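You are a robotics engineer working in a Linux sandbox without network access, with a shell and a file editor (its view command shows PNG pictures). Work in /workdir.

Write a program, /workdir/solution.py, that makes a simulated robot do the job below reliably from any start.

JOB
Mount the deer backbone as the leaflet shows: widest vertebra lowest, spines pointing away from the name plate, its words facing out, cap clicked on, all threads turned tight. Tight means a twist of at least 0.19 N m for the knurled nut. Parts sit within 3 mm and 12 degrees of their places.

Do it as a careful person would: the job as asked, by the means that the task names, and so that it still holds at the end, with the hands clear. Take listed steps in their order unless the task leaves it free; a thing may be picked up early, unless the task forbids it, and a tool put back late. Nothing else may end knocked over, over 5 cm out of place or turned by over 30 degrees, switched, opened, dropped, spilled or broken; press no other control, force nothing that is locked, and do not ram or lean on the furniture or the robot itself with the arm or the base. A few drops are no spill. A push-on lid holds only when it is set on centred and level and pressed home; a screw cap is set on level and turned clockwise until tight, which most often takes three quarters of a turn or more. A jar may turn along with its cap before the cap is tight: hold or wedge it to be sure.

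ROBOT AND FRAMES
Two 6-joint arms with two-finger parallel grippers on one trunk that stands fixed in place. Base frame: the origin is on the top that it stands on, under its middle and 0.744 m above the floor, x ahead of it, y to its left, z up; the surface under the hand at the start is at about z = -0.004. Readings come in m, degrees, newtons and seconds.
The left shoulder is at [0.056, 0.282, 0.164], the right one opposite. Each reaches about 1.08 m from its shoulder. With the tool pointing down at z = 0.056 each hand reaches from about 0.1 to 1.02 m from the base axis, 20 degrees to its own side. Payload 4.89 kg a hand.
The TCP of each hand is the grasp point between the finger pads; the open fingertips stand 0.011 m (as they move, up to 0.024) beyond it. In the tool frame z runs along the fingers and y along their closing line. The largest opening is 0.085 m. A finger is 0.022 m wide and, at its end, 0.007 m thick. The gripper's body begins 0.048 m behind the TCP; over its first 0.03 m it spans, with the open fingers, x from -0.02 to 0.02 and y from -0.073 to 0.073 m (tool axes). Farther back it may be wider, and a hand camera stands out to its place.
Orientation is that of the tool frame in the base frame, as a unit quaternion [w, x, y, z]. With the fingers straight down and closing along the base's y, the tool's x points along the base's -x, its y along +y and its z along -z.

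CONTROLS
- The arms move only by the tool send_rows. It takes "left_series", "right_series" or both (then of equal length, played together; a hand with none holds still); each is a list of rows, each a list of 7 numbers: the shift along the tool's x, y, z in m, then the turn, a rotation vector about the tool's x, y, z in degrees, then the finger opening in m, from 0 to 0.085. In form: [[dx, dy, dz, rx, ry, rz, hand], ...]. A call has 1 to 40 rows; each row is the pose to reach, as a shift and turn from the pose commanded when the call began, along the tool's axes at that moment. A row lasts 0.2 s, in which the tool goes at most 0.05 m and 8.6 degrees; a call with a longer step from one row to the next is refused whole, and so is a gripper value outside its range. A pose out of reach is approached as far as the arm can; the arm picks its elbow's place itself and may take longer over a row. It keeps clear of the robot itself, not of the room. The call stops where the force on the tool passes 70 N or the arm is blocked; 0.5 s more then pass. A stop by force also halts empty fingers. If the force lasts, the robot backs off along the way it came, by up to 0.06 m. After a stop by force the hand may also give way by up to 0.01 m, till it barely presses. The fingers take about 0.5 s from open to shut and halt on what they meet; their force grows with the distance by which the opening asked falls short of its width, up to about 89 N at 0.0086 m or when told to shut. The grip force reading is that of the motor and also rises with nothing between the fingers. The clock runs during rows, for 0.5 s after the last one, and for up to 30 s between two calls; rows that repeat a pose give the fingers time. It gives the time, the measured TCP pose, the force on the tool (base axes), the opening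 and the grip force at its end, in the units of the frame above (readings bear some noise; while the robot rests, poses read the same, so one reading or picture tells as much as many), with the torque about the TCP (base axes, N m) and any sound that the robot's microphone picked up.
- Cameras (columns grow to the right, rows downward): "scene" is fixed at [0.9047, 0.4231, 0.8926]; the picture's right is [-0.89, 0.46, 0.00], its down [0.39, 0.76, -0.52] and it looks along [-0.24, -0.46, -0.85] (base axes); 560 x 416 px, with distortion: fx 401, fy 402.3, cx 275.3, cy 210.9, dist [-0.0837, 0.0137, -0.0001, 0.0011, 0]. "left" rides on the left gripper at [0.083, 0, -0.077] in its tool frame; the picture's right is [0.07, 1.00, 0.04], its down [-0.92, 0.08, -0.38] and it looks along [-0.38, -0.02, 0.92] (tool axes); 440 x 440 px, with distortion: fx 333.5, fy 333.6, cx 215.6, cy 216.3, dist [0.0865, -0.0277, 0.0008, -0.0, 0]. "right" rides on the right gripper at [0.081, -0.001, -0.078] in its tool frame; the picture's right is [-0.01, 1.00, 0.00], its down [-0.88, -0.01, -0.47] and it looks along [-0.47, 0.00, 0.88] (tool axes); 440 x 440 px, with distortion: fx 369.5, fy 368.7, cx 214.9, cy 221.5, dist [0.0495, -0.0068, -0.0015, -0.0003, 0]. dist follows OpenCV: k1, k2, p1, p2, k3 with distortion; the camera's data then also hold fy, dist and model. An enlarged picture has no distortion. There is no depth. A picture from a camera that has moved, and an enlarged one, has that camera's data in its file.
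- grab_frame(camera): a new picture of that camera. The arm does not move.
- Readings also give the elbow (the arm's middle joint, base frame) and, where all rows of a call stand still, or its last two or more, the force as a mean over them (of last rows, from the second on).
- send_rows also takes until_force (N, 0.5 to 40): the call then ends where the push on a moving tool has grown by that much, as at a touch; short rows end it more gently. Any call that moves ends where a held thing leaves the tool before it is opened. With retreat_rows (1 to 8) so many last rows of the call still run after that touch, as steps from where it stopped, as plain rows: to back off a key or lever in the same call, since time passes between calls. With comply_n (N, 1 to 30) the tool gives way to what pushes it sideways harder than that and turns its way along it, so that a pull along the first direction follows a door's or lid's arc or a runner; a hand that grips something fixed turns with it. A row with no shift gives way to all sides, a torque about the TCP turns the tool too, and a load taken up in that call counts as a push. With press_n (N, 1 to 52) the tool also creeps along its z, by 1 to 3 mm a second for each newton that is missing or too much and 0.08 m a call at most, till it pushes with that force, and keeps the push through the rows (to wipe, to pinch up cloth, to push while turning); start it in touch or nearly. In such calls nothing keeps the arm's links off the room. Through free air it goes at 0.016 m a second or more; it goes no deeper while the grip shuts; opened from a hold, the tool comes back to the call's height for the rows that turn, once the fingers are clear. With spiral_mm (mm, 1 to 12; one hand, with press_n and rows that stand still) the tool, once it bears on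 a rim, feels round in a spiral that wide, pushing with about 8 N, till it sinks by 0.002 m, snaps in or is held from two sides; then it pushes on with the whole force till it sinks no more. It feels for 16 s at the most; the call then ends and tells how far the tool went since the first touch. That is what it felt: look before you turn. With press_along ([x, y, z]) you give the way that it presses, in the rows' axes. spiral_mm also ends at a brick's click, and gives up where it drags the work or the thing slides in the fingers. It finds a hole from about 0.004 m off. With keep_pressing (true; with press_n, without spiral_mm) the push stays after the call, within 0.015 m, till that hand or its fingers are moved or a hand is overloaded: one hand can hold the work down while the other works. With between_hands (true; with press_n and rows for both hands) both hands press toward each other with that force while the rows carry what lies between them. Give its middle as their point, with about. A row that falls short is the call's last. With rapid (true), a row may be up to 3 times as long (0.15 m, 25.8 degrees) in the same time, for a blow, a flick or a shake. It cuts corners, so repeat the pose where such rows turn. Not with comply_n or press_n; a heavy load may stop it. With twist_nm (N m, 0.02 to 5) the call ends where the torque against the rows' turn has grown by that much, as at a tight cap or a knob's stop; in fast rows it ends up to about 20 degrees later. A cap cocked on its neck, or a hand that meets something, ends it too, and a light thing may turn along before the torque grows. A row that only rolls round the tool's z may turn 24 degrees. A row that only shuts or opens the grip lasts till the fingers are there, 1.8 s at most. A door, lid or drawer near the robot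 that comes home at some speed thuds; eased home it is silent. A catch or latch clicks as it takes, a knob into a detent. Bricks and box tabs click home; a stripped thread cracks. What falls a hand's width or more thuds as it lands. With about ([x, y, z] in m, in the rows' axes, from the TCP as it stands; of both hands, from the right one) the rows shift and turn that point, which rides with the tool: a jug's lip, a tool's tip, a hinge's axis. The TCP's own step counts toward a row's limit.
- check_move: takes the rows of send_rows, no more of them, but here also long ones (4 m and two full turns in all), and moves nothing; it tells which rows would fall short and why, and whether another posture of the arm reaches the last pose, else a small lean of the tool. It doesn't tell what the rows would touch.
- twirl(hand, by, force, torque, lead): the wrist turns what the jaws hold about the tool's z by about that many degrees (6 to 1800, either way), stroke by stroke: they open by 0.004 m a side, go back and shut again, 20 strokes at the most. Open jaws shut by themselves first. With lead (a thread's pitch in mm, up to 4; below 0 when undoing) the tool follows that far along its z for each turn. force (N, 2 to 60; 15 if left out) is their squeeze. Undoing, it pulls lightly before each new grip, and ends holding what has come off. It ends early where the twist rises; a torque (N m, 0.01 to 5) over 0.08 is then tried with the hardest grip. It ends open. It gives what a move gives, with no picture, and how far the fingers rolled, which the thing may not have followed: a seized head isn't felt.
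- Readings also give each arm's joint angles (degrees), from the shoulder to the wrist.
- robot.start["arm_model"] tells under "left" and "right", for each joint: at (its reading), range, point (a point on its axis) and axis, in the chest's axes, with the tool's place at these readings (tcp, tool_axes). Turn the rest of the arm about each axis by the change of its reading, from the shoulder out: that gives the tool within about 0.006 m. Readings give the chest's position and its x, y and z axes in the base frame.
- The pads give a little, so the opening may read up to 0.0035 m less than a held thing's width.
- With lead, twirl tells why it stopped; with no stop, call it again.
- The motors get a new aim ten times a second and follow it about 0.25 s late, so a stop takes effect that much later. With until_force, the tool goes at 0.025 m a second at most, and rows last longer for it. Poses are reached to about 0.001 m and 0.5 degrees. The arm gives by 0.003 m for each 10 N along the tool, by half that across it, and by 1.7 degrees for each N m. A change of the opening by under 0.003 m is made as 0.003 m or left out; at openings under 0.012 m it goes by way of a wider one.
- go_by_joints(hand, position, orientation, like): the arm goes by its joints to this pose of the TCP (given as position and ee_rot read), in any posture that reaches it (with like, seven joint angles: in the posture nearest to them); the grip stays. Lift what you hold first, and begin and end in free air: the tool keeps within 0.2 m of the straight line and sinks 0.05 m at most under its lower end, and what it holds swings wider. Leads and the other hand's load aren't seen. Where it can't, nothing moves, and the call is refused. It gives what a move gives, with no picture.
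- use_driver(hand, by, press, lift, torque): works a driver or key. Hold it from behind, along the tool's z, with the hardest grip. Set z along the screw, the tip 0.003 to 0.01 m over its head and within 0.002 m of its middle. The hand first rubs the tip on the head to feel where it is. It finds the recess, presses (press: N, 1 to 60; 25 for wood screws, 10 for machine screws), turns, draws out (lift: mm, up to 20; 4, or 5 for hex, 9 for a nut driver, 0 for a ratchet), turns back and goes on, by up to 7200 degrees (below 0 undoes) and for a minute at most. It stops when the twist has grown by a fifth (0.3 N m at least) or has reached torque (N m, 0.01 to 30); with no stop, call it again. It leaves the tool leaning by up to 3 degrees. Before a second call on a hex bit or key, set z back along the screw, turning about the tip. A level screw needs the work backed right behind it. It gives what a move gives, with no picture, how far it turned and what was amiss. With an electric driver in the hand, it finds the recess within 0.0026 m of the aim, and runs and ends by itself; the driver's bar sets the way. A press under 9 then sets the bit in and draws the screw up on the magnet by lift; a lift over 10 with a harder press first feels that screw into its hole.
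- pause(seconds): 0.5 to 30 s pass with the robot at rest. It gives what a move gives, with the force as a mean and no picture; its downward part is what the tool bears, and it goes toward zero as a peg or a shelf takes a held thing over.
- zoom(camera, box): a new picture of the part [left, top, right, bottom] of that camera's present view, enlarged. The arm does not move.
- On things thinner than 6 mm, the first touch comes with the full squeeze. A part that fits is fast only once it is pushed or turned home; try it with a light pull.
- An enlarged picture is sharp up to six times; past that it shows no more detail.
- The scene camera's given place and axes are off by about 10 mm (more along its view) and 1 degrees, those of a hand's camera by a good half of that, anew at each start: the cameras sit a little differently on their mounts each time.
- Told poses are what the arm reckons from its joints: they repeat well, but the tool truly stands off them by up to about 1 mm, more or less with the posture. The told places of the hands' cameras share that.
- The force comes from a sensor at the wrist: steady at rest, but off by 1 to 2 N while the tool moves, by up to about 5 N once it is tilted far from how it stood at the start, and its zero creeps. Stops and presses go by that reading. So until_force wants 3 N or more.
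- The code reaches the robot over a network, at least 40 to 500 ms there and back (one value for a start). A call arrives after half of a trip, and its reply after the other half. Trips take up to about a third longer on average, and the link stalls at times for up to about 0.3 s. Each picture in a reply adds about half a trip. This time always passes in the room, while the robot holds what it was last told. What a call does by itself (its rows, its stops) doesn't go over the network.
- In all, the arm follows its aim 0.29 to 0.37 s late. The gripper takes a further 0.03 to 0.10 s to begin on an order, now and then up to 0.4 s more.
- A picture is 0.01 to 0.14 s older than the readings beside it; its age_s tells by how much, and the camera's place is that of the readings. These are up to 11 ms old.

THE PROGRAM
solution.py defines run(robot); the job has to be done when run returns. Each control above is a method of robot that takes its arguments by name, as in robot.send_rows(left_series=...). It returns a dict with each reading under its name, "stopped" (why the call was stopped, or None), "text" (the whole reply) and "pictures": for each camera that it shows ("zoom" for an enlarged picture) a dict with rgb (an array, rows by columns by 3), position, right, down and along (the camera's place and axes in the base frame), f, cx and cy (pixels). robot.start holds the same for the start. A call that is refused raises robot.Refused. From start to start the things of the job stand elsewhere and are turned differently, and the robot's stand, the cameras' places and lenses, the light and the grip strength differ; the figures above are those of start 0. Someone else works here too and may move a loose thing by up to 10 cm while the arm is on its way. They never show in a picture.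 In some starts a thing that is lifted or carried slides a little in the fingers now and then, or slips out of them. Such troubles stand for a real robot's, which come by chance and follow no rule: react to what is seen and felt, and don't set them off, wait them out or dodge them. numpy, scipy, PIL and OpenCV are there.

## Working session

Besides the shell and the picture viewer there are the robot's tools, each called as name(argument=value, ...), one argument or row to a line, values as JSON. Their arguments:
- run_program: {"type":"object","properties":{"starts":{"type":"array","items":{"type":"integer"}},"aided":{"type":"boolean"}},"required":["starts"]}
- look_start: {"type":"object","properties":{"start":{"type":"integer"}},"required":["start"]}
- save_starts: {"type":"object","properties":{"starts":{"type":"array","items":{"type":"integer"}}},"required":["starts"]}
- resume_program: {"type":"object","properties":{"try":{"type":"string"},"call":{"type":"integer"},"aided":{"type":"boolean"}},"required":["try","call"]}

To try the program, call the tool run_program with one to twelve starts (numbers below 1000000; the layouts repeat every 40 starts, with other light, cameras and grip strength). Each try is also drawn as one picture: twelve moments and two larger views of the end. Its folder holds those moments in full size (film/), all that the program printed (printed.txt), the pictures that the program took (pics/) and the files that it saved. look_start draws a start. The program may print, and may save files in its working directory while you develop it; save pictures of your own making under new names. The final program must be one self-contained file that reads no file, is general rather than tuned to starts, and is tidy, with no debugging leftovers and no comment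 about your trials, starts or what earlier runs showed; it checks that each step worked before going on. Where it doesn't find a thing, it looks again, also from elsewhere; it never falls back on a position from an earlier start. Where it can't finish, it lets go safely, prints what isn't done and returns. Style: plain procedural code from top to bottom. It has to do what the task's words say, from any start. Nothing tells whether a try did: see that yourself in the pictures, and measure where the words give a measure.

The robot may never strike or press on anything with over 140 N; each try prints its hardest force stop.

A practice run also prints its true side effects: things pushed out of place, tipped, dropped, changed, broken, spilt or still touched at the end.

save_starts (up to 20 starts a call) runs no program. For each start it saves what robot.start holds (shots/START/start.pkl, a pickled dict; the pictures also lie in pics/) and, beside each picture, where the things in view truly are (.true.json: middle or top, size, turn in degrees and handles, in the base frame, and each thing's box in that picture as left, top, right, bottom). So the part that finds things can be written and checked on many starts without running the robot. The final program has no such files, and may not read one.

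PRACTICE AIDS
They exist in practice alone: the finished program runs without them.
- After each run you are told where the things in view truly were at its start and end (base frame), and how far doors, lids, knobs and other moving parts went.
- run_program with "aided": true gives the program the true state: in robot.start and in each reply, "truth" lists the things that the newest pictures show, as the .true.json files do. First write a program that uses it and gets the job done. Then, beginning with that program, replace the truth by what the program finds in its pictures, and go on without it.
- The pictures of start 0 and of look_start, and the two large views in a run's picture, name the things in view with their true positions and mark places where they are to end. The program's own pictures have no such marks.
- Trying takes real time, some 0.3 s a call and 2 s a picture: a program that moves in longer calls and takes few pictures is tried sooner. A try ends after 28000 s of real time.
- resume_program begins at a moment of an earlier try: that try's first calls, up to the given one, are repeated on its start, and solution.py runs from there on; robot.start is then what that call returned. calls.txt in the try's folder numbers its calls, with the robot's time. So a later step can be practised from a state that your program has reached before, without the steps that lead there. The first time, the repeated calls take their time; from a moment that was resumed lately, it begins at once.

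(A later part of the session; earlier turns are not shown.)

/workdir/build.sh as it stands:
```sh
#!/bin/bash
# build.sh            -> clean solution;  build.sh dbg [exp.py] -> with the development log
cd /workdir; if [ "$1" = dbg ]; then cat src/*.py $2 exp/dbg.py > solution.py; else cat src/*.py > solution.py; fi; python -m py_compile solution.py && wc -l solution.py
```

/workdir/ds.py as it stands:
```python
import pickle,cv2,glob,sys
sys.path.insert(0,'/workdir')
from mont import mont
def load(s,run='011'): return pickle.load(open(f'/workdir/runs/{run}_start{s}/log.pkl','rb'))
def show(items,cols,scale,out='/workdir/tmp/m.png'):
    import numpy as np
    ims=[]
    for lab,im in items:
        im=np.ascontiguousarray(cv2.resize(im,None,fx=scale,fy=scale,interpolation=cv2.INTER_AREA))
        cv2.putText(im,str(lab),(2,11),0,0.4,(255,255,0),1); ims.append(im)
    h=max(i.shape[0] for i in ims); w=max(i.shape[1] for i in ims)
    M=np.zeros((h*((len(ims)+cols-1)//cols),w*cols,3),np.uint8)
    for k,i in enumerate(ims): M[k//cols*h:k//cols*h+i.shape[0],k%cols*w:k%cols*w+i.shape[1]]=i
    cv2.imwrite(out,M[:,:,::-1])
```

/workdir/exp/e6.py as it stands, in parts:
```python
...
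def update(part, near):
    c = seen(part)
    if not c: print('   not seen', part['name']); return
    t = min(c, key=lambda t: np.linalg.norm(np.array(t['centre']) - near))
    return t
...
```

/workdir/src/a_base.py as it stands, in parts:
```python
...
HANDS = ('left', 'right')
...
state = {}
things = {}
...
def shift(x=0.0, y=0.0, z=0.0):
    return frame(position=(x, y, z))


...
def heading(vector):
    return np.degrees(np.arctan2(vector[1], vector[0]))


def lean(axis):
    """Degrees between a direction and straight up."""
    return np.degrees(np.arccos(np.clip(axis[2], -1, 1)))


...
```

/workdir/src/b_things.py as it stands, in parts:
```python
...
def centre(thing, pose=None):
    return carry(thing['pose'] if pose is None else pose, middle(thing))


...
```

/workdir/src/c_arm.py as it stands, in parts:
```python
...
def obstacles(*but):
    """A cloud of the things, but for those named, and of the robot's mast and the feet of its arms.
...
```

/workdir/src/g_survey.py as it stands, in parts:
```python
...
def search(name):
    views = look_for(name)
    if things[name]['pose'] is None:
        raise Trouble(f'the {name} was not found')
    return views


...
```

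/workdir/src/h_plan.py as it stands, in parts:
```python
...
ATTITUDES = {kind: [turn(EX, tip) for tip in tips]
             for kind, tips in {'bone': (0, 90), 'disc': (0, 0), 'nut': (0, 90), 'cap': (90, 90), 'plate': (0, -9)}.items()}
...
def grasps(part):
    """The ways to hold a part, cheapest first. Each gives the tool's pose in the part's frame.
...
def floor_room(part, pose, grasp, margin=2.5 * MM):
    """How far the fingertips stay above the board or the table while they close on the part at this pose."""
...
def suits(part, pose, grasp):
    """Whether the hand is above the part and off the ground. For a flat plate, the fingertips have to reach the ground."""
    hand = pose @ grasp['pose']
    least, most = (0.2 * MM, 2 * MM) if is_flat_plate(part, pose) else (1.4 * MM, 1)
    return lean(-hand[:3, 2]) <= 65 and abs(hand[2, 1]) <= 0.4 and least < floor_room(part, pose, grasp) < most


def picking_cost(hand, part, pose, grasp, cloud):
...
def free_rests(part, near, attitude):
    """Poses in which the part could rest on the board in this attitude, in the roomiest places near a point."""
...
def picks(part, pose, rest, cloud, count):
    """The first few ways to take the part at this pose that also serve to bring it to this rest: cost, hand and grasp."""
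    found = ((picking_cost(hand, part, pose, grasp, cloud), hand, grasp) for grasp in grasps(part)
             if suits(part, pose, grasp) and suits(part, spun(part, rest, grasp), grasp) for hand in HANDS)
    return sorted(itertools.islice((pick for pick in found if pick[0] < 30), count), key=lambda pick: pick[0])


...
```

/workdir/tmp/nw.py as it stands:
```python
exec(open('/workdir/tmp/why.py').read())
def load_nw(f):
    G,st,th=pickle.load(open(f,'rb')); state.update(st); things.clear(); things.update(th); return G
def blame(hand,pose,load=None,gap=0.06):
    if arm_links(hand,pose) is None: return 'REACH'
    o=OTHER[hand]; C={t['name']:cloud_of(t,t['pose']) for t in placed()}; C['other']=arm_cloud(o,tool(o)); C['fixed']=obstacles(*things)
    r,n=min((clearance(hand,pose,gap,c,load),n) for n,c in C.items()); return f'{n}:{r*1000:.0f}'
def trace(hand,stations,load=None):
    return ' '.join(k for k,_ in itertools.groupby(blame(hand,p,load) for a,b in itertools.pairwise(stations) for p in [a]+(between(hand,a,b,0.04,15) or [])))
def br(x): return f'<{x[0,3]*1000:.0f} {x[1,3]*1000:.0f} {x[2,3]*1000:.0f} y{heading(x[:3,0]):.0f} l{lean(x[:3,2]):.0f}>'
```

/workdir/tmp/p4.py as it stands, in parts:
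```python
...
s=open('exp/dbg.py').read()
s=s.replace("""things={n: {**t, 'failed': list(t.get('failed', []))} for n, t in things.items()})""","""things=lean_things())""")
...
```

```bash
cd /workdir && L=runs/052_start547/log.txt; sed -n '1560,1585p;1660,1797p' $L | grep -v "look_for" | cut -c1-200; ls runs/052_start547; grep -n "def is_upside_down" -A12 src/*.py; grep -n "def is_flat_plate" -A5 src/*.py; cat res.py
```

```text
 1325.2 c803     = set_down None cpu 0.8
 1325.2 c803   = try_mounting None cpu 5.8
 1325.2 c803 try_mounting name plate
 1325.2 c803   make_plan name plate
 1325.2 c803     moving_plan name plate <0.0 0.0 0.0 y0.0 l9.0> functools.partial(<function make_plan.<locals>.tipping_cost at 0x7fcd62eab6a0>, array([[1., 0., 0., 0.],
       [0., 1., 0., 0.],
       [0., 0., 1., 0.],
       [0., 0., 0., 1.]]))
 1325.2 c803       = moving_plan {cost=16.8060 hand=right grasp={pose=<-0.0 19.6 34.8 y90.0 l148.0> width=0.0595 gap=0.0725 cost=8.0500 final=False} rest=<456.1 -36.6 9.0 y0.0 l9.0>} cpu 1.1
 1325.2 c803     = make_plan {cost=16.8060 hand=right grasp={pose=<-0.0 19.6 34.8 y90.0 l148.0> width=0.0595 gap=0.0725 cost=8.0500 final=False} rest=<456.1 -36.6 9.0 y0.0 l9.0>} cpu 1.1
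 1325.2 c803   leaflet_refuge {cost=16.8060 hand=right grasp={pose=<-0.0 19.6 34.8 y90.0 l148.0> width=0.0595 gap=0.0725 cost=8.0500 final=False} rest=<456.1 -36.6 9.0 y0.0 l9.0>} 1
 1325.2 c803     = leaflet_refuge None cpu 0.1
 1325.2 c803   = try_mounting None cpu 1.2
 1325.2 c803 try_mounting name plate
 1398.3 c834       = recognise [[0.1618 bone3 <423.3 107.3 41.0 y134.7 l91.0>] [0.2250 disc3 <431.8 84.3 13.0 y1.0 l15.1>] [0.2158 nut3 <421.3 85.1 10.0 y124.3 l52.1>] [0.4395 cap3 <421.2 58.6 53.7 y-
 1398.3 c835     recognise [bone disc nut cap ..] view215 [218.8851, 217.5989]
 1398.3 c835       = recognise [[0.1242 bone3 <416.0 -34.4 35.4 y-85.3 l87.5>] [0.0995 disc3 <427.5 -34.0 14.2 y31.4 l0.0>] [0.1949 nut3 <417.6 -37.0 21.3 y91.9 l67.4>] [0.1724 cap3 <432.7 -53.0 17.7 
 1398.3 c835     = scan [[0.1825 bone3 <390.4 76.3 25.8 y-9.5 l38.2>] [0.2125 disc3 <391.3 109.6 19.8 y91.6 l17.2>] [0.2430 nut3 <388.2 106.5 18.5 y119.3 l53.4>] [0.2130 cap3 <375.2 102.9 52.7 y45.0 l
 1398.3 c835 try_mounting name plate
 1398.3 c835   make_plan name plate
 1398.3 c835     moving_plan name plate <0.0 0.0 0.0 y0.0 l9.0> functools.partial(<function make_plan.<locals>.tipping_cost at 0x7fcd62f87ce0>, array([[1., 0., 0., 0.],
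       [0., 1., 0., 0.],
       [0., 0., 1., 0.],
       [0., 0., 0., 1.]]))
 1398.3 c835       = moving_plan {cost=12.0476 hand=left grasp={pose=<-0.0 16.9 30.9 y-90.0 l125.0> width=0.0595 gap=0.0725 cost=4.2000 final=False} rest=<453.9 -35.4 9.0 y-60.0 l9.0>} cpu 1.3
 1398.3 c835     = make_plan {cost=12.0476 hand=left grasp={pose=<-0.0 16.9 30.9 y-90.0 l125.0> width=0.0595 gap=0.0725 cost=4.2000 final=False} rest=<453.9 -35.4 9.0 y-60.0 l9.0>} cpu 1.3
 1398.3 c835   look_closely left name plate 94.0350
 1413.0 c837     . l 6  <493.6 -47.2 136.6 y-179.8 l158.2> g85.0/85.3 G 0.0 F [0.1, -1.5, -1.2] Q -0.09    
 1413.0 c838     fit name plate [216] <458.4 -50.4 14.5 y-176.0 l90.0> -> <458.3 -50.4 11.3 y-176.0 l91.8> [0.87]
 1413.0 c838     fit name plate [216] <458.3 -50.4 10.8 y-176.0 l90.0> -> <458.4 -50.4 10.6 y-176.0 l90.0> [0.86]
 1413.0 c838     recognise [plate] view216 [220.2734, 217.1343]
 1413.0 c838       = recognise [[0.7289 plate3 <458.4 -50.4 10.6 y-176.0 l90.0>]] cpu 0.4
 1413.0 c838     = look_closely view216 cpu 0.9
 1413.0 c838   make_plan name plate
 1413.0 c838     moving_plan name plate <0.0 0.0 0.0 y0.0 l9.0> functools.partial(<function make_plan.<locals>.tipping_cost at 0x7fcd62e90e00>, array([[1., 0., 0., 0.],
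       [0., 1., 0., 0.],
       [0., 0., 1., 0.],
       [0., 0., 0., 1.]]))
 1413.0 c838       = moving_plan None cpu 3.7
 1413.0 c838     moving_plan name plate <0.0 0.0 0.0 y-176.0 l90.0> functools.partial(<function make_plan.<locals>.tipping_cost at 0x7fcd62e90e00>, array([[ 1.  ,  0.  ,  0.  ,  0.  ],
       [ 0.  ,  0.99,  0.16,  0.  ],
       [ 0.  , -0.16,  0.99,  0.  ],
       [ 0.  ,  0.  ,  0.  ,  1.  ]]))
 1413.0 c838       = moving_plan {cost=13.4665 hand=left grasp={pose=<-0.0 17.8 16.6 y-26.6 l90.0> width=0.0595 gap=0.0725 cost=3.4000 final=False} rest=<465.0 -47.4 10.2 y-146.0 l90.0>} cpu 1.2
 1413.0 c838     = make_plan {cost=13.4665 hand=left grasp={pose=<-0.0 17.8 16.6 y-26.6 l90.0> width=0.0595 gap=0.0725 cost=3.4000 final=False} rest=<465.0 -47.4 10.2 y-146.0 l90.0>} cpu 4.9
 1413.0 c838   pick_up left name plate {pose=<-0.0 17.8 16.6 y-26.6 l90.0> width=0.0595 gap=0.0725 cost=3.4000 final=False} view216
 1422.7 c840     . l 13  <458.3 -33.7 88.5 y93.9 l179.8> g72.5/72.4 G 0.0 F [0.4, -1.6, -0.3] Q 0.01    
 1422.7 c841     fit name plate [216, 217] <458.4 -50.4 10.6 y-176.0 l90.0> -> <458.1 -50.0 10.7 y-176.0 l89.6> [0.85 0.59]
 1422.7 c841     fit name plate [216, 217] <458.1 -50.0 10.8 y-176.0 l90.0> -> <458.1 -50.0 10.7 y-176.0 l90.0> [0.86 0.58]
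 1424.7 c842     . l 4  <457.3 -33.8 63.5 y94.0 l179.7> g72.5/72.4 G 0.1 F [0.3, -1.7, -0.7] Q 0.01    
 1427.1 c843     . l 8 {'until_force': 4} <456.9 -33.8 33.9 y94.0 l179.8> g72.5/72.4 G 0.0 F [0.0, -1.2, -0.8] Q 0.0    
 1428.7 c844     . l 4 {'until_force': 4} <457.0 -33.8 28.2 y94.0 l179.6> g72.5/72.4 G 0.1 F [-0.2, -1.0, -0.3] Q 0.0    
 1429.9 c845     . l 1  <457.0 -34.0 28.2 y94.0 l179.5> g64.5/64.4 G 0.1 F [0.4, -1.4, -0.3] Q 0.0    
 1431.2 c846     . l 2 {'until_force': 4} <457.1 -32.8 32.9 y94.0 l179.7> g64.5/64.4 G 0.0 F [0.0, -1.5, -1.0] Q -0.02    
 1435.7 c847     . l 28 {'until_force': 3} <457.1 -32.8 24.6 y94.0 l179.7> g64.5/64.4 G 0.1 F [-0.2, -1.5, -0.2] Q 0.0  stopped in row 19 (left hand): the force on the tool changed by as muc  
 1435.7 c847     measure_hold left name plate <-17.2 -0.2 14.0 y-90.1 l90.2>
 1435.7 c848       fit name plate [218] <-17.2 -0.2 14.0 y-90.1 l90.2> -> <-16.8 -0.3 15.0 y-90.0 l90.4> [0.59]
 1435.7 c848       fit name plate [218] <-16.8 -0.3 15.0 y-90.0 l90.4> -> <-16.8 -0.3 15.1 y-90.0 l90.3> [0.6]
 1435.7 c848       = measure_hold <-16.8 -0.3 15.1 y-90.0 l90.3> cpu 0.1
 1437.8 c849     . l 1  <456.8 -32.8 25.9 y94.0 l179.8> g54.5/60.1 G 32.9 F [-0.8, -1.0, 2.1] Q -0.02    
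 1439.6 c850     . l 5  <456.4 -34.0 87.7 y94.0 l179.5> g54.5/60.1 G 32.6 F [0.0, -1.3, -2.3] Q -0.02    
 1439.6 c850     = pick_up <-16.8 0.0 15.0 y-90.1 l90.2> cpu 0.8
 1439.6 c850   set_down left name plate {pose=<-0.0 17.8 16.6 y-26.6 l90.0> width=0.0595 gap=0.0725 cost=3.4000 final=False} <-16.8 0.0 15.0 y-90.1 l90.2> <465.0 -47.4 10.2 y-146.0 l90.0>
 1442.2 c852     . l 5  <455.6 -33.7 65.1 y123.9 l179.8> g54.5/60.1 G 32.8 F [0.4, -1.3, -1.1] Q 0.01    
 1442.2 c852     measure_hold left name plate <-16.8 0.0 15.0 y-90.1 l90.2>
 1442.2 c853       fit name plate [219] <-16.8 0.0 15.0 y-90.1 l90.2> -> <-17.0 0.1 16.2 y-89.9 l91.6> [0.76]
 1442.2 c853       fit name plate [219] <-17.0 0.1 16.2 y-89.9 l91.6> -> <-17.0 0.1 16.3 y-89.8 l91.6> [0.76]
 1442.2 c853       = measure_hold <-17.0 0.1 16.3 y-89.8 l91.6> cpu 0.1
 1445.2 c854     . l 9 {'until_force': 4} <455.2 -33.4 31.0 y124.4 l178.2> g54.5/60.1 G 33.5 F [-0.4, -1.3, -0.9] Q 0.0    
 1448.3 c855     . l 29 {'until_force': 3} <455.8 -33.1 26.3 y124.4 l178.2> g54.5/60.1 G 32.6 F [0.1, -1.4, 0.1] Q 0.0  stopped in row 12 (left hand): the force on the tool changed by as muc  
 1449.6 c856     . l 1  <455.7 -33.1 26.3 y124.4 l178.2> g72.5/73.2 G 0.0 F [0.0, -1.6, -0.4] Q 0.01    
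 1451.0 c857     . l 3  <454.7 -32.9 86.6 y124.4 l178.2> g72.5/73.2 G 0.0 F [0.2, -1.6, -1.1] Q 0.0    
 1451.0 c857     = set_down None cpu 0.7
 1451.0 c857   = try_mounting None cpu 8.6
 1451.0 c857 try_mounting name plate
 1451.0 c857   make_plan name plate
 1451.0 c857     moving_plan name plate <0.0 0.0 0.0 y0.0 l9.0> functools.partial(<function make_plan.<locals>.tipping_cost at 0x7fcd631cd4e0>, array([[1., 0., 0., 0.],
       [0., 1., 0., 0.],
       [0., 0., 1., 0.],
       [0., 0., 0., 1.]]))
 1451.0 c857       = moving_plan None cpu 3.2
 1451.0 c857     moving_plan name plate <0.0 0.0 0.0 y-146.0 l90.0> functools.partial(<function make_plan.<locals>.tipping_cost at 0x7fcd631cd4e0>, array([[ 1.  ,  0.  ,  0.  ,  0.  ],
       [ 0.  ,  0.99,  0.16,  0.  ],
       [ 0.  , -0.16,  0.99,  0.  ],
       [ 0.  ,  0.  ,  0.  ,  1.  ]]))
 1451.0 c857       = moving_plan {cost=13.4254 hand=left grasp={pose=<-0.0 17.8 16.6 y-26.6 l90.0> width=0.0595 gap=0.0725 cost=3.4000 final=False} rest=<465.0 -47.4 10.2 y-146.0 l90.0>} cpu 1.3
 1451.0 c857     = make_plan {cost=13.4254 hand=left grasp={pose=<-0.0 17.8 16.6 y-26.6 l90.0> width=0.0595 gap=0.0725 cost=3.4000 final=False} rest=<465.0 -47.4 10.2 y-146.0 l90.0>} cpu 4.5
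 1451.0 c857   look_closely left name plate 124.0137
 1458.9 c859     . l 5  <465.0 -75.6 131.9 y120.0 l157.7> g85.0/85.3 G 0.1 F [0.8, -1.5, -1.5] Q -0.04    
 1458.9 c860     fit name plate [220] <465.9 -49.1 10.2 y-146.0 l90.0> -> <466.2 -48.6 11.1 y-145.8 l90.5> [0.9]
 1458.9 c860     fit name plate [220] <466.2 -48.6 11.0 y-145.8 l90.0> -> <466.2 -48.6 11.0 y-145.8 l90.0> [0.9]
 1458.9 c860     recognise [plate] view220 [216.3892, 217.0961]
 1458.9 c860       = recognise [[0.7754 plate3 <465.9 -48.8 9.0 y-145.8 l90.0>]] cpu 0.4
 1458.9 c860     = look_closely view220 cpu 1.1
 1458.9 c860   make_plan name plate
 1458.9 c860     moving_plan name plate <0.0 0.0 0.0 y0.0 l9.0> functools.partial(<function make_plan.<locals>.tipping_cost at 0x7fcd62d056c0>, array([[1., 0., 0., 0.],
       [0., 1., 0., 0.],
       [0., 0., 1., 0.],
       [0., 0., 0., 1.]]))
 1458.9 c860       = moving_plan None cpu 3.2
 1458.9 c860     moving_plan name plate <0.0 0.0 0.0 y-145.8 l90.0> functools.partial(<function make_plan.<locals>.tipping_cost at 0x7fcd62d056c0>, array([[ 1.  ,  0.  ,  0.  ,  0.  ],
       [ 0.  ,  0.99,  0.16,  0.  ],
       [ 0.  , -0.16,  0.99,  0.  ],
       [ 0.  ,  0.  ,  0.  ,  1.  ]]))
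 1458.9 c860       = moving_plan {cost=13.4248 hand=left grasp={pose=<-0.0 17.8 16.6 y-26.6 l90.0> width=0.0595 gap=0.0725 cost=3.4000 final=False} rest=<465.1 -47.4 10.2 y-145.8 l90.0>} cpu 1.3
 1458.9 c860     = make_plan {cost=13.4248 hand=left grasp={pose=<-0.0 17.8 16.6 y-26.6 l90.0> width=0.0595 gap=0.0725 cost=3.4000 final=False} rest=<465.1 -47.4 10.2 y-145.8 l90.0>} cpu 4.5
 1458.9 c860   pick_up left name plate {pose=<-0.0 17.8 16.6 y-26.6 l90.0> width=0.0595 gap=0.0725 cost=3.4000 final=False} view220
 1466.8 c862     . l 5  <457.3 -34.7 88.6 y124.1 l179.7> g72.5/73.2 G 0.1 F [-0.3, -1.2, -1.0] Q 0.01    
 1466.8 c863     fit name plate [220, 221] <466.2 -48.6 11.0 y-145.8 l90.0> -> <465.9 -48.1 10.8 y-145.8 l89.8> [0.88 0.5 ]
 1466.8 c863     fit name plate [220, 221] <465.9 -48.1 10.9 y-145.8 l90.0> -> <465.8 -48.1 11.0 y-145.8 l90.0> [0.9  0.61]
 1468.9 c864     . l 4  <456.3 -34.8 63.4 y123.9 l179.8> g72.5/73.2 G 0.0 F [0.7, -1.1, -0.3] Q 0.01    
 1471.3 c865     . l 8 {'until_force': 4} <456.4 -33.8 34.2 y124.6 l179.6> g72.5/73.2 G 0.0 F [-0.3, -1.5, -0.5] Q 0.01    
 1472.9 c866     . l 4 {'until_force': 4} <456.3 -34.6 29.2 y124.1 l179.7> g72.5/73.2 G 0.0 F [0.1, -1.0, -0.8] Q 0.01    
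 1474.1 c867     . l 1  <456.3 -34.6 29.1 y124.1 l179.7> g64.5/65.2 G 0.0 F [-0.1, -1.0, -0.5] Q 0.01    
 1475.4 c868     . l 2 {'until_force': 4} <456.9 -34.7 33.2 y124.1 l179.9> g64.5/65.2 G 0.0 F [-0.3, -1.2, -1.0] Q 0.0    
 1480.1 c869     . l 28 {'until_force': 3} <456.2 -34.1 24.5 y124.1 l179.8> g64.5/65.2 G 0.6 F [-0.3, -1.0, -0.2] Q 0.01  stopped in row 20 (left hand): the force on the tool changed by as muc  
 1480.1 c869     measure_hold left name plate <-17.0 0.1 13.5 y-90.2 l90.0>
 1480.1 c870       fit name plate [222] <-17.0 0.1 13.5 y-90.2 l90.0> -> <-16.4 0.2 14.9 y-90.1 l91.1> [0.72]
 1480.1 c870       fit name plate [222] <-16.4 0.2 14.9 y-90.1 l91.1> -> <-16.5 0.2 14.9 y-90.1 l91.1> [0.71]
 1480.1 c870       = measure_hold <-16.5 0.2 14.9 y-90.1 l91.1> cpu 0.1
 1481.6 c871     . l 1  <456.3 -34.1 26.0 y124.1 l179.9> g54.5/60.1 G 37.5 F [-0.8, -2.0, 3.4] Q 0.0    
 1483.4 c872     . l 5  <456.7 -34.1 87.9 y124.6 l179.6> g54.5/60.1 G 37.4 F [0.3, -1.2, -2.2] Q -0.02    
 1483.4 c872     = pick_up <-16.5 0.0 14.6 y-90.2 l90.0> cpu 0.8
 1483.4 c872   set_down left name plate {pose=<-0.0 17.8 16.6 y-26.6 l90.0> width=0.0595 gap=0.0725 cost=3.4000 final=False} <-16.5 0.0 14.6 y-90.2 l90.0> <465.1 -47.4 10.2 y-145.8 l90.0>
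 1485.5 c874     . l 2  <455.9 -34.3 64.4 y124.1 l179.9> g54.5/60.1 G 37.1 F [-0.1, -1.3, -1.7] Q 0.0    
 1485.5 c874     measure_hold left name plate <-16.5 0.0 14.6 y-90.2 l90.0>
 1485.5 c875       fit name plate [223] <-16.5 0.0 14.6 y-90.2 l90.0> -> <-16.6 0.4 16.0 y-90.0 l91.2> [0.77]
 1485.5 c875       fit name plate [223] <-16.6 0.4 16.0 y-90.0 l91.2> -> <-16.6 0.4 16.0 y-89.9 l91.1> [0.78]
 1485.5 c875       = measure_hold <-16.6 0.4 16.0 y-89.9 l91.1> cpu 0.1
 1488.5 c876     . l 9 {'until_force': 4} <454.7 -33.8 30.5 y124.6 l178.8> g54.5/60.1 G 37.5 F [0.1, -1.1, -1.4] Q 0.01    
 1491.5 c877     . l 28 {'until_force': 3} <454.8 -33.6 26.5 y124.6 l179.0> g54.5/60.1 G 36.9 F [0.4, -1.3, -0.3] Q 0.01  stopped in row 11 (left hand): the force on the tool changed by as muc  
 1492.7 c878     . l 1  <454.8 -33.6 26.4 y124.6 l179.0> g72.5/73.2 G 0.1 F [0.1, -1.2, -0.7] Q 0.02    
 1494.1 c879     . l 3  <455.0 -33.9 86.4 y124.6 l178.8> g72.5/73.2 G 0.1 F [-0.2, -1.6, -1.3] Q -0.01    
 1494.1 c879     = set_down None cpu 0.8
 1494.1 c879   = try_mounting None cpu 11.8
calls.txt
film
film.png
log.pkl
log.txt
pics
printed.txt
solution.py
src/f_find.py:231:def is_upside_down(thing, pose):
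src/f_find.py-232-    return pose[2, 1] > 0.9 if thing['kind'] == 'plate' else lean(pose[:3, 2]) > 130
src/f_find.py-233-
src/f_find.py-234-
src/f_find.py-235-def is_flat_plate(thing, pose):
src/f_find.py-236-    return thing['kind'] == 'plate' and abs(pose[2, 1]) > 0.995
src/f_find.py-237-
src/f_find.py-238-
src/f_find.py-239-def is_askew(pose):
src/f_find.py-240-    return 5 < lean(pose[:3, 2]) % 90 < 85
src/f_find.py-241-
src/f_find.py-242-
src/f_find.py-243-def best_fit(thing, guesses, view, reach, tries):
src/f_find.py:235:def is_flat_plate(thing, pose):
src/f_find.py-236-    return thing['kind'] == 'plate' and abs(pose[2, 1]) > 0.995
src/f_find.py-237-
src/f_find.py-238-
src/f_find.py-239-def is_askew(pose):
src/f_find.py-240-    return 5 < lean(pose[:3, 2]) % 90 < 85
# res.py RUN_START CALL [extra.py] : build a dbg solution that goes on from that call with the logged state
import sys,pickle,base64,re,os,zlib,numpy as np
run,s=sys.argv[1].split('_'); c=int(sys.argv[2]); d=f'/workdir/runs/{run}_start{s}'
L=pickle.load(open(d+'/log.pkl','rb'))
t=max(float(l.split()[0]) for l in open(d+'/log.txt') if re.match(r'\s*[\d.]+ c\d+',l) and int(re.match(r'\s*[\d.]+ c(\d+)',l).group(1))<=c)
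later=[v for v in L['views'] if v['t']>t]
v=later[0] if later else L['views'][-1]
if 'fixed' in L: fixed=L['fixed']
else:
    exec(open('/workdir/dev.py').read()); wake_up(mock.Mock(int(s)))
    fixed={k:state[k] for k in ('shoulder','mount')}; fixed['lens']={h:{k:(np.zeros_like(x) if k=='rgb' else x) for k,x in p.items() if k in ('rgb','f','cx','cy','dist')} for h,p in state['lens'].items()}
blob=dict(things=v['things'],state=dict(fixed,**{k:v[k] for k in ('scale','correction','board_z','stand_z')}))
print([n for n,t in v['things'].items() if t['mounted']][-1:],'lost',[n for n,t in v['things'].items() if t['pose'] is None])
open('/workdir/exp/_resume.py','w').write(f'''

import base64, pickle, zlib
def wake_up(robot):
    blob = pickle.loads(zlib.decompress(base64.b64decode({base64.b64encode(zlib.compress(pickle.dumps(blob)))!r})))
    state.clear(); things.clear(); things.update(blob['things']); state.update(blob['state'])
    state.update(robot=robot, load=dict.fromkeys(HANDS), read={{k: v for k, v in robot.pause(seconds=0.5).items() if k.startswith(HANDS)}})
    state.update(heard='', misses=[], faint=[], surveyed=True)
    for thing in things.values(): thing.setdefault('seen_by', [])
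    state['aim'] = {{hand: tool(hand) for hand in HANDS}}
    state['gap'] = {{hand: min(WIDE_OPEN, opening(hand)) for hand in HANDS}}
def survey(): pass
_persist = persist
def persist(step, record, key, tries): return record.get(key) or _persist(step, record, key, tries)
'''+(open(sys.argv[3]).read() if len(sys.argv)>3 else ''))
os.system('/workdir/build.sh dbg exp/_resume.py')
```

```bash
cd /workdir && cat tmp/t7.py; cat dev.py | head -30; cat > tmp/t8.py <<'P'
import pickle,sys,glob
exec(''.join(open(f).read() for f in sorted(glob.glob('src/*.py'))))
L=pickle.load(open('runs/052_start547/log.pkl','rb'))
v=L['views'][221]
things.update(v['things']); state.update(L['fixed']); state.update({k:v[k] for k in ('scale','correction','board_z','stand_z')})
state.update(load=dict.fromkeys(HANDS),gap=dict.fromkeys(HANDS,0.085))
pickle.dump((dict(things),dict(state)),open('tmp/plate547.pkl','wb'))
p=things['name plate']; print(state['scale'],state['board_z'],p['pose'].round(4),p['movable'])
right,half=ATTITUDES['plate']
cloud=obstacles(p['name'],*p['movable'])
places=free_rests(p,centre(p),half); print(len(places))
for g in grasps(p):
    if suits(p,p['pose'],g) and suits(p,shift(z=0.2)@half,g):
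        print(round(g['cost'],2),(g['pose'][:3,3]*1000).round(1),round(lean(g['pose'][:3,2])),round(heading(g['pose'][:3,0])),round(floor_room(p,p['pose'],g)*1000,2),round(floor_room(p,places[0][0],g)*1000,2),[round(picking_cost(h,p,p['pose'],g,cloud),1) for h in HANDS])
print('onward')
for rests in places:
    print(centre(p,rests[0]).round(3),[ (lambda w: round(w[0][0],1) if w else None)(picks(p,r,shift(z=0.2)@right,cloud,4)) for r in rests])
ways=picks(p,p['pose'],places[0][0],cloud,40); print('ways',[(round(c,1),h) for c,h,g in ways])
for rests in places:
    print([min([round(picking_cost(h,p,r,g,cloud),1) for c,h,g in ways],default=None) for r in rests])
P
OMP_NUM_THREADS=1 python tmp/t8.py
```

```text
exec(open('/workdir/tmp/nw.py').read())
load_nw(sys.argv[1]); part=things[sys.argv[2]]; pose=part['pose']; print(br(pose),'axis',heading(pose[:3,2]),'beyond',beyond('board',centre(part)))
cloud=obstacles(part['name'],'leaflet'); import collections
for hand in HANDS:
    C=collections.Counter()
    for g in grasps(part):
        if not suits(part,pose,g): continue
        P=picking_poses(pose,g); room=min(clearance(hand,p,g['gap'],np.vstack([cloud,cloud_of(part,pose)])) for p in P)
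        if room<0.0015: C['reach' if room==-1 else 'room '+blame(hand,P[0],None,g['gap']).split(':')[0]]+=1; continue
        come=np.vstack([arm_cloud(hand,p) for p in P])
        C[str([int(1000*cloud_distance(arm_cloud(OTHER[hand],waiting_pose(OTHER[hand],sw,0.5)),come)) for sw in (-90,-70,-45,-20,0,25,50,75,100,125,150)])+br(P[0])]+=1
    print(hand); [print('  ',k,v) for k,v in C.items()]
t=time.time(); p=make_plan(part); print(p and (p['hand'],p['cost'],'rest' in p),time.time()-t)
# exec'd by dev scripts: loads the sources and dataset helpers
import sys,glob,time,pickle; sys.path.insert(0,'/workdir')
from ds import load, show
import mock
for _f in sorted(glob.glob('/workdir/src/*.py')): exec(compile(open(_f).read(),_f,'exec'))
np.set_printoptions(precision=2,suppress=True,linewidth=170)
STARTS=(1,3,4,5,7,8,12,13,18)
KIND = {'slate': 'stand', 'loin ': 'bone', 'cork ': 'disc', 'name ': 'plate', 'knurl': 'nut', 'acorn': 'cap'}
def kind_of(t): return KIND.get(t['name'][:5]) or ('leaflet' if 'leaflet' in t['name'] else 'board' if 'board' in t['name'] else None)
def thing_of(t):
    k=kind_of(t); th=dict(kind=k,name=k)
    if k=='bone': th['rank']=int(round((126.3-1000*t['size'][0]/state['scale'])/14.6))
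    return th
def true_pose(t):
    th=thing_of(t); c=np.array(t['centre'])
    if th['kind']=='stand': return upright([c[0],c[1],t['foot_top_z'][0]],t['yaw'])
    if th['kind']=='board': return upright(c,t['yaw'])
    if th['kind']=='leaflet': return upright([c[0],c[1],t['foot_top_z'][0]],t['yaw'])@shift(y=-0.0965)
    if th['kind']=='cap' and t['tilt']>45: return upright(c,t['yaw'])@turn(EX,-90)@shift(*-middle(th))
    return upright(c,t['yaw'])@shift(*-middle(th))
def open_start(s,run='011',cal=True):
    wake_up(mock.Mock(s)); L=load(s,run)
    st=[t for t in L['truth'] if 'slate' in t['name']][0]; state['scale']=st['size'][2]/0.2513; state['board_z']=st['foot_top_z'][0]
    L['stand']=true_pose(st)
    if cal:
        c=pickle.load(open(f'/workdir/tmp/cal{s}.pkl','rb')); state['scale']=c['scale']; state['correction']=c['correction']; L['stand_fit']=c['pose']
    for v in L['views']: develop(v)
    return L
def draw(v,things,count=400):
    im=v['rgb'].copy(); im[~v['open']]//=2
1.0183939814022924 0.00872002966903515 [[-0.8267 -0.     -0.5627  0.4662]
 [-0.5627  0.      0.8267 -0.0486]
 [ 0.      1.     -0.      0.011 ]
 [ 0.      0.      0.      1.    ]] ['leaflet']
6
6.0 [ 0.  21.1 31.4] 125 -90 0.93 9.84 [np.float64(6.0), inf]
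7.0 [ 0.  21.1 31.4] 125 -90 0.93 9.84 [np.float64(7.7), inf]
8.05 [-0.  19.6 34.8] 148 90 1.82 10.13 [np.float64(inf), inf]
9.05 [-0.  19.6 34.8] 148 90 1.82 10.13 [np.float64(inf), inf]
onward
[ 0.456 -0.034  0.025] [np.float64(0.3), np.float64(0.5), np.float64(0.8), np.float64(0.4), np.float64(0.3), np.float64(0.2), np.float64(0.1), np.float64(0.0), np.float64(0.6), np.float64(0.5), np.float64(0.5), np.float64(0.2)]
[ 0.46  -0.147  0.025] [np.float64(0.6), np.float64(0.7), np.float64(0.6), np.float64(0.7), np.float64(0.5), np.float64(0.4), np.float64(0.3), np.float64(0.3), np.float64(0.3), np.float64(0.3), np.float64(0.4), np.float64(0.5)]
[ 0.571 -0.087  0.025] [np.float64(0.8), np.float64(0.7), np.float64(0.6), np.float64(0.5), np.float64(0.7), np.float64(0.6), np.float64(0.5), np.float64(0.4), np.float64(0.4), np.float64(0.4), np.float64(0.5), np.float64(0.5)]
[ 0.575 -0.2    0.025] [np.float64(1.3), np.float64(0.6), np.float64(0.5), np.float64(1.3), np.float64(1.2), np.float64(1.1), np.float64(0.7), np.float64(0.6), np.float64(0.5), np.float64(0.5), np.float64(1.0), np.float64(1.2)]
[ 0.688 -0.196  0.025] [np.float64(2.9), np.float64(2.8), np.float64(2.8), np.float64(2.9), np.float64(3.0), np.float64(1.5), np.float64(1.4), np.float64(1.4), np.float64(1.4), np.float64(1.4), np.float64(1.5), np.float64(3.0)]
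[ 0.578 -0.313  0.025] [np.float64(3.0), np.float64(2.9), np.float64(3.0), np.float64(3.0), np.float64(3.5), np.float64(1.9), np.float64(1.5), np.float64(1.5), np.float64(1.5), np.float64(1.5), np.float64(3.5), np.float64(3.1)]
ways [(np.float64(6.0), 'left'), (np.float64(7.7), 'left')]
[np.float64(inf), np.float64(inf), np.float64(inf), np.float64(inf), np.float64(inf), np.float64(inf), np.float64(inf), np.float64(inf), np.float64(inf), np.float64(inf), np.float64(inf), np.float64(inf)]
[np.float64(inf), np.float64(inf), np.float64(inf), np.float64(inf), np.float64(inf), np.float64(inf), np.float64(inf), np.float64(inf), np.float64(inf), np.float64(inf), np.float64(inf), np.float64(inf)]
[np.float64(inf), np.float64(inf), np.float64(inf), np.float64(inf), np.float64(inf), np.float64(inf), np.float64(inf), np.float64(inf), np.float64(inf), np.float64(inf), np.float64(inf), np.float64(inf)]
[np.float64(inf), np.float64(inf), np.float64(inf), np.float64(inf), np.float64(inf), np.float64(inf), np.float64(inf), np.float64(inf), np.float64(inf), np.float64(inf), np.float64(inf), np.float64(inf)]
[np.float64(inf), np.float64(inf), np.float64(inf), np.float64(inf), np.float64(inf), np.float64(inf), np.float64(inf), np.float64(inf), np.float64(inf), np.float64(inf), np.float64(inf), np.float64(inf)]
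[np.float64(inf), np.float64(inf), np.float64(inf), np.float64(inf), np.float64(inf), np.float64(inf), np.float64(inf), np.float64(inf), np.float64(inf), np.float64(inf), np.float64(inf), np.float64(inf)]
```

```bash
cd /workdir && cat > tmp/capstat.py <<'P'
import re,glob,numpy as np
P=r'<([-\d.]+) ([-\d.]+) ([-\d.]+) y([-\d.]+) l([-\d.]+)>'
for f in sorted(glob.glob('runs/0[2-5]*/log.txt')):
    L=open(f).read().split('\n')
    for i,l in enumerate(L):
        if re.search(r' insert \w+ cap ',l):
            g=np.array(re.findall(P,l)[-1],float); s=None; stops=0; res=''; ends=''
            for m in L[i+1:i+400]:
                if s is None and '= measure_hold <' in m: s=np.array(re.findall(P,m)[0],float)
                if "until_force': 6" in m:
                    stops+='stopped' in m; ends=re.search(r'F \[.*?\]',m)[0]+(' stop' if 'stopped' in m else '')
                if '= thread' in m: res=m.split('= thread')[1].split()[0]; break
                if 'TROUBLE' in m: res='TR'; break
            if s is None: continue
            ray=np.array([g[0]-82,g[2]+78]); ray/=np.linalg.norm(ray); d=(s-g)[[0,2]]
            print(f[5:-8].ljust(14),f'l{g[4]:.0f} along {d@ray:5.1f} across {d@[ray[1],-ray[0]]:5.1f} y {s[1]-g[1]:4.1f} dl {s[4]-g[4]:5.1f} stops {stops} {res} {ends}')
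P
python tmp/capstat.py; sed -n 95,177p src/e_fit.py
```

```text
020_start49    l110 along  -0.3 across   0.3 y  0.5 dl   0.1 stops 0 True F [-5.7, -0.4, -2.6]
020_start84    l90 along   0.7 across  -0.3 y  0.3 dl  -0.7 stops 0 True F [1.9, -6.8, 3.8]
020_start91    l90 along   1.9 across  -0.4 y  0.0 dl  -0.9 stops 0 True F [4.0, -0.3, 3.0]
023_start20    l89 along  -0.7 across   0.1 y  0.1 dl   0.2 stops 0 True F [2.2, -3.5, 6.5]
023_start21    l110 along   0.1 across   0.4 y -0.1 dl  -0.3 stops 2 True F [-4.1, -0.6, 1.8]
023_start23    l90 along   0.1 across  -0.0 y  0.2 dl  -0.4 stops 0 True F [-1.2, -2.1, 2.0]
023_start24    l110 along   0.3 across   0.2 y -0.3 dl   0.1 stops 0 True F [1.8, 0.1, 2.8]
024_start22    l90 along   0.2 across  -0.2 y  0.0 dl  -0.3 stops 0 True F [1.6, 1.1, 2.1]
024_start25    l110 along   0.7 across  -0.4 y  0.0 dl  -0.3 stops 0 True F [-2.9, 4.5, 0.5]
024_start26    l110 along   0.2 across   0.3 y -0.1 dl  -0.2 stops 2 True F [-2.0, 4.3, 3.4]
024_start27    l125 along   0.7 across  -0.1 y  0.1 dl  -0.2 stops 6 True F [0.2, 2.8, 2.1]
024_start28    l110 along   1.8 across  -0.1 y  0.1 dl  -0.1 stops 0 True F [-2.5, 2.5, 5.0]
026_start27    l125 along   4.0 across  -0.5 y  0.6 dl   3.7 stops 8 False F [-0.6, 1.0, 1.4] stop
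026_start29    l110 along  -1.7 across  -0.2 y  0.5 dl  -0.2 stops 0 True F [2.4, 1.0, 0.4]
026_start48    l110 along   0.9 across   0.1 y  0.1 dl  -0.7 stops 8 False F [-2.2, -0.6, 2.1] stop
027_start120   l90 along   0.7 across   0.1 y  0.2 dl  -0.3 stops 0 True F [-0.6, -2.2, -1.4]
027_start121   l110 along  -3.0 across   0.2 y  0.2 dl  -3.7 stops 0 True F [0.8, -2.1, 4.1]
027_start122   l110 along   0.8 across  -0.3 y  0.0 dl  -0.2 stops 0 True F [0.5, -2.5, 2.3]
027_start126   l110 along   0.9 across   0.4 y  0.3 dl  -0.7 stops 1 True F [1.9, -1.3, 1.7]
027_start132   l90 along   0.5 across   0.1 y  0.2 dl  -0.3 stops 0 True F [0.1, 2.3, -0.8]
028_start120   l90 along   0.7 across   0.0 y  0.4 dl  -0.5 stops 0 True F [-1.1, -2.3, -1.1]
028_start123   l90 along   0.5 across   0.1 y -0.2 dl  -0.3 stops 0 True F [-7.6, -2.1, 1.1]
028_start124   l90 along   0.7 across  -0.3 y  0.2 dl  -0.3 stops 0 True F [1.5, -0.3, 2.8]
028_start127   l90 along   0.6 across  -0.1 y  0.2 dl  -1.3 stops 0 True F [-0.7, 6.6, 6.3]
029_start124   l90 along   0.9 across  -0.5 y  0.1 dl  -0.2 stops 0 True F [1.6, -0.4, 3.5]
030_start124   l90 along   0.2 across  -0.9 y  0.2 dl  -0.2 stops 1 True F [1.8, -0.5, 3.8]
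031_start125   l110 along   0.2 across   0.2 y -0.3 dl  -0.3 stops 0 True F [0.1, -4.2, 4.0]
031_start128   l110 along   1.4 across   0.1 y -0.2 dl  -0.5 stops 0 True F [-0.2, -2.5, 3.1]
031_start129   l110 along   1.0 across   0.5 y  0.1 dl  -0.2 stops 0 True F [0.7, 0.9, 5.2]
031_start130   l90 along   1.2 across  -1.1 y  0.5 dl  -0.1 stops 0 True F [1.5, 0.6, 3.5]
031_start131   l90 along   1.4 across  -0.5 y  0.0 dl  -0.6 stops 0 True F [-3.4, -4.6, 6.1]
031_start133   l125 along  -0.9 across   1.2 y -0.1 dl  -0.8 stops 0 True F [0.0, -0.3, 0.0]
033_start134   l110 along   0.4 across  -0.4 y  0.5 dl  -0.3 stops 1 True F [3.1, -0.1, 5.4]
033_start135   l90 along   0.6 across  -0.4 y -0.0 dl  -0.2 stops 0 True F [-3.8, -0.5, 9.0]
033_start136   l110 along   1.1 across   0.5 y -0.1 dl  -0.4 stops 0 True F [-1.2, 1.5, 0.8]
033_start138   l90 along   0.7 across  -0.1 y -0.2 dl   0.0 stops 0 True F [-0.8, 0.6, 1.5]
033_start139   l90 along   0.1 across  -0.1 y -0.1 dl  -0.2 stops 0 True F [3.6, -2.5, 1.4]
033_start142   l90 along   0.7 across   0.2 y  0.1 dl  -0.4 stops 0 True F [-1.7, -4.1, 2.2]
034_start140   l90 along  -0.5 across  -1.0 y  0.0 dl  -0.5 stops 0 True F [-1.3, -2.6, 8.2]
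034_start141   l110 along   0.8 across  -0.1 y  0.5 dl   0.0 stops 6 True F [-1.3, 0.8, 1.9]
034_start143   l90 along   0.2 across   0.3 y  0.0 dl  -0.3 stops 0 True F [0.6, 0.0, 2.6]
034_start149   l110 along  -1.0 across  -0.4 y  0.1 dl  -0.4 stops 0 True F [-1.0, -0.9, 10.2]
034_start160   l90 along   1.4 across   0.4 y  0.1 dl  -0.7 stops 0 True F [-2.5, 5.8, 1.1]
034_start165   l110 along  -1.4 across  -0.5 y  0.2 dl  -0.1 stops 6 True F [1.7, 3.6, 1.3]
035_start161   l110 along   0.5 across  -0.1 y  0.2 dl   0.0 stops 0 True F [1.1, -0.5, 3.0]
035_start162   l90 along   0.6 across  -0.2 y  0.0 dl  -0.4 stops 3 True F [0.9, 0.7, 5.6]
035_start163   l90 along  -0.6 across  -1.8 y  0.3 dl  -2.6 stops 0 True F [-0.3, 0.8, 0.9]
035_start164   l90 along   1.2 across  -0.4 y  0.1 dl  -0.9 stops 0 True F [-5.2, -2.8, 4.4]
035_start166   l110 along   0.4 across  -0.3 y  0.1 dl  -0.1 stops 0 True F [4.1, 3.0, 3.2]
035_start167   l90 along  -1.4 across  -0.9 y  0.6 dl  -1.5 stops 0 True F [-0.1, 1.8, 0.2]
040_start36    l110 along   0.6 across  -0.0 y  0.2 dl  -0.1 stops 0 True F [-0.1, 0.2, 2.3]
040_start37    l90 along   0.6 across  -0.1 y  0.2 dl   0.3 stops 0 True F [1.4, -0.5, 3.3]
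040_start72    l110 along  -0.3 across  -0.7 y -0.1 dl  -2.0 stops 0 True F [-1.3, -1.1, 9.9]
040_start73    l110 along   0.6 across   0.9 y  0.1 dl  -0.2 stops 0 True F [-0.1, 2.1, 1.2]
040_start74    l110 along   1.4 across   0.1 y -0.3 dl  -0.5 stops 2 True F [-2.3, -1.4, -2.2]
044_start113   l90 along   1.7 across  -0.3 y  0.2 dl  -0.9 stops 2 True F [-6.5, -0.3, 2.1] stop
044_start76    l110 along   1.7 across  -0.3 y  0.2 dl  -0.2 stops 0 True F [-2.2, 0.7, 1.7]
044_start78    l90 along   0.7 across   0.1 y  0.2 dl  -0.1 stops 0 True F [-2.1, 1.4, -0.6]
045_start152   l110 along   1.6 across  -0.1 y -0.1 dl   0.2 stops 4 True F [-1.2, -2.3, -2.7]
045_start39    l110 along   0.6 across   0.0 y  0.2 dl  -0.3 stops 0 True F [-1.4, 3.1, 8.1]
046_start112   l180 along   1.1 across   1.1 y  0.5 dl  -7.8 stops 0 True F [-0.9, -2.4, 3.6]
049_start137   l90 along   1.2 across  -0.1 y -0.4 dl  -0.3 stops 0 True F [-1.6, -1.8, 6.6]
049_start177   l90 along   0.5 across   0.5 y  0.0 dl  -0.4 stops 0 True F [-1.2, -4.5, 6.7]
049_start57    l90 along   1.0 across   0.0 y -0.2 dl  -0.1 stops 0 True F [-4.4, -2.7, 2.7]
049_start97    l90 along   1.3 across   0.0 y  0.2 dl  -0.1 stops 0 True F [3.4, -1.4, 4.0]
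052_start547   l125 along   2.7 across   0.1 y -0.2 dl   2.8 stops 8 False F [0.2, -2.0, -0.1] stop
052_start547   l110 along   2.5 across   0.9 y -0.7 dl   2.6 stops 0 True F [0.3, -1.9, 4.6]

def edge_offsets(view, pixels, normals, spread):
    """How far along each normal the picture shows the likeliest edge, and how clear that edge is (0 to 1)."""
    cache = view['cache']
    if 'slopes' not in cache:
        cache['slopes'] = gradients(view['tones'], 1.1)
        cache['noise'] = np.percentile(np.linalg.norm(cache['slopes'][0], axis=2), 40)
    steps = np.arange(-int(2.5 * spread) - 2, int(2.5 * spread) + 3)
    tangents = normals[:, ::-1] * [1, -1]
    spots = pixels[:, None] + steps[:, None] * normals[:, None]
    dx, dy = (sum(cv2.remap(slope, (spots + side * tangents[:, None]).astype(np.float32), None, cv2.INTER_LINEAR)
                  for side in (-2, 0, 2)) / 3 for slope in cache['slopes'])
    across, along = (np.linalg.norm(dx * way[:, None, :1] + dy * way[:, None, 1:], axis=2) for way in (normals, tangents))
    strength = np.maximum(across - 1.5 * along - 1.3 * cache['noise'], 0)[:, 1:-1]
    before, here, after = across[:, :-2], across[:, 1:-1], across[:, 2:]
    clear = np.where((here > before) & (here >= after), strength / (strength + 0.5 + cache['noise']), 0)
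    places = steps[1:-1] + np.clip(0.5 * (before - after) / np.minimum(before - 2 * here + after, -1e-6), -0.5, 0.5)
    best = np.arange(len(pixels)), (clear * np.exp(-0.5 * (places / spread) ** 2)).argmax(1)
    return places[best], clear[best]


def backing(edge, weights):
    """How well an outline is seen, from 0 to 1. The worst of its sides, directions and marks counts for half."""
    offsets = edge['pixels'] - edge['pixels'].mean(0)
    main = np.linalg.eigh(edge['normals'].T @ edge['normals'])[1]
    groups = [*(offsets @ main > 0).T, np.abs(edge['normals'] @ main[:, 0]) > 0.7, edge['marks']]
    return (weights.mean() + min(weights[side].mean() for group in groups for side in (group, ~group) if side.sum() > 4)) / 2


def fit(thing, guess, views, doubt, reach=0.0, others=(), calibrate=(), scale_doubt=0.0):
    """Lay the thing's shape on the views. Gives its pose and, for each view, the share of its edges that are seen.

    doubt is how far the guess may be off: along x, y and z in m, then about x, y and z in degrees. With reach, each
    view is first searched that far round the guess. The cameras named in calibrate and the kit's scale are corrected too.
    """
    grain, views = shape_of(thing)['grain'], [vivid(view) if thing['kind'] == 'cap' else view for view in views]
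    doubts = np.r_[doubt[:3], np.radians(doubt[3:]), scale_doubt,
                   np.concatenate([CAMERA_DOUBT * (hand in calibrate) for hand in HANDS]),
                   np.repeat([VIEW_DOUBT[view['hand'] in [*state['stand_z'], *calibrate]] for view in views], 2) * (len(views) > 1)]
    pose, moved = guess.copy(), np.zeros(len(doubts))
    for spread in ([None] if reach else []) + [2.2 * grain, 1.6 * grain, 1.1 * grain, 0.8 * grain, 0.6 * grain, 0.5 * grain, 0.5 * grain]:
        pivot = carry(pose, middle(thing))
        matrices, misses, support = [np.eye(len(doubts))], [-moved], []
        for number, view in enumerate(views):
            edge = outline(thing, pose, view, others=others)
            if len(edge['points']) < 12:
                support.append(0.0)
                continue
            lens, normals = camera(view), edge['normals']
            first = next(k for k, earlier in enumerate(views) if np.allclose(earlier['told'], view['told'], atol=3e-4))
            own = slice(19 + 2 * first, 21 + 2 * first)
            local = carry(inverse(lens), edge['points'])
            density = view['f'] / local[:, 2]
            if spread is None:
                offsets, weights = normals @ best_shift(view, edge, reach, grain)[0], np.ones(len(normals))
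            else:
                pixels = edge['pixels'] + density[:, None] * (moved * doubts)[own]
                width = np.clip(spread * np.median(density), 1.2, 16)
                offsets, clear = edge_offsets(view, pixels, normals, width)
                weights = clear * np.exp(-0.5 * (offsets / width) ** 2)
                support.append(backing(edge, weights))
            pull = np.c_[normals, -(normals * local[:, :2]).sum(1) / local[:, 2]]
            world = pull @ lens[:3, :3].T
            matrix = np.zeros((len(normals), len(doubts)))
            matrix[:, :7] = np.c_[world, np.cross(edge['points'] - pivot, world),
                                  (world * (edge['points'] - pose[:3, 3])).sum(1)]
            column = 7 + 6 * HANDS.index(view['hand'])
            matrix[:, column:column + 6] = -np.c_[pull, np.cross(local, pull)]
            matrix[:, own] = normals
            trust = np.sqrt(weights) / np.maximum(grain, 1.5 / density)
            matrices.append(matrix * doubts * trust[:, None])
            misses.append(offsets / density * trust)
        matrix, miss = np.vstack(matrices), np.concatenate(misses)
        change = np.linalg.solve(matrix.T @ matrix, matrix.T @ miss)
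        moved += change
        change *= doubts
        pose = shift(*(pivot + change[:3])) @ turn(change[3:6], np.degrees(1)) @ shift(*-pivot) @ pose
        state['scale'] *= 1 + change[6]
        for hand, part in zip(HANDS, (change[7:13], change[13:19])):
            state['correction'][hand] = state['correction'][hand] @ shift(*part[:3]) @ turn(part[3:], np.degrees(1))
    return pose, np.array(support)
```

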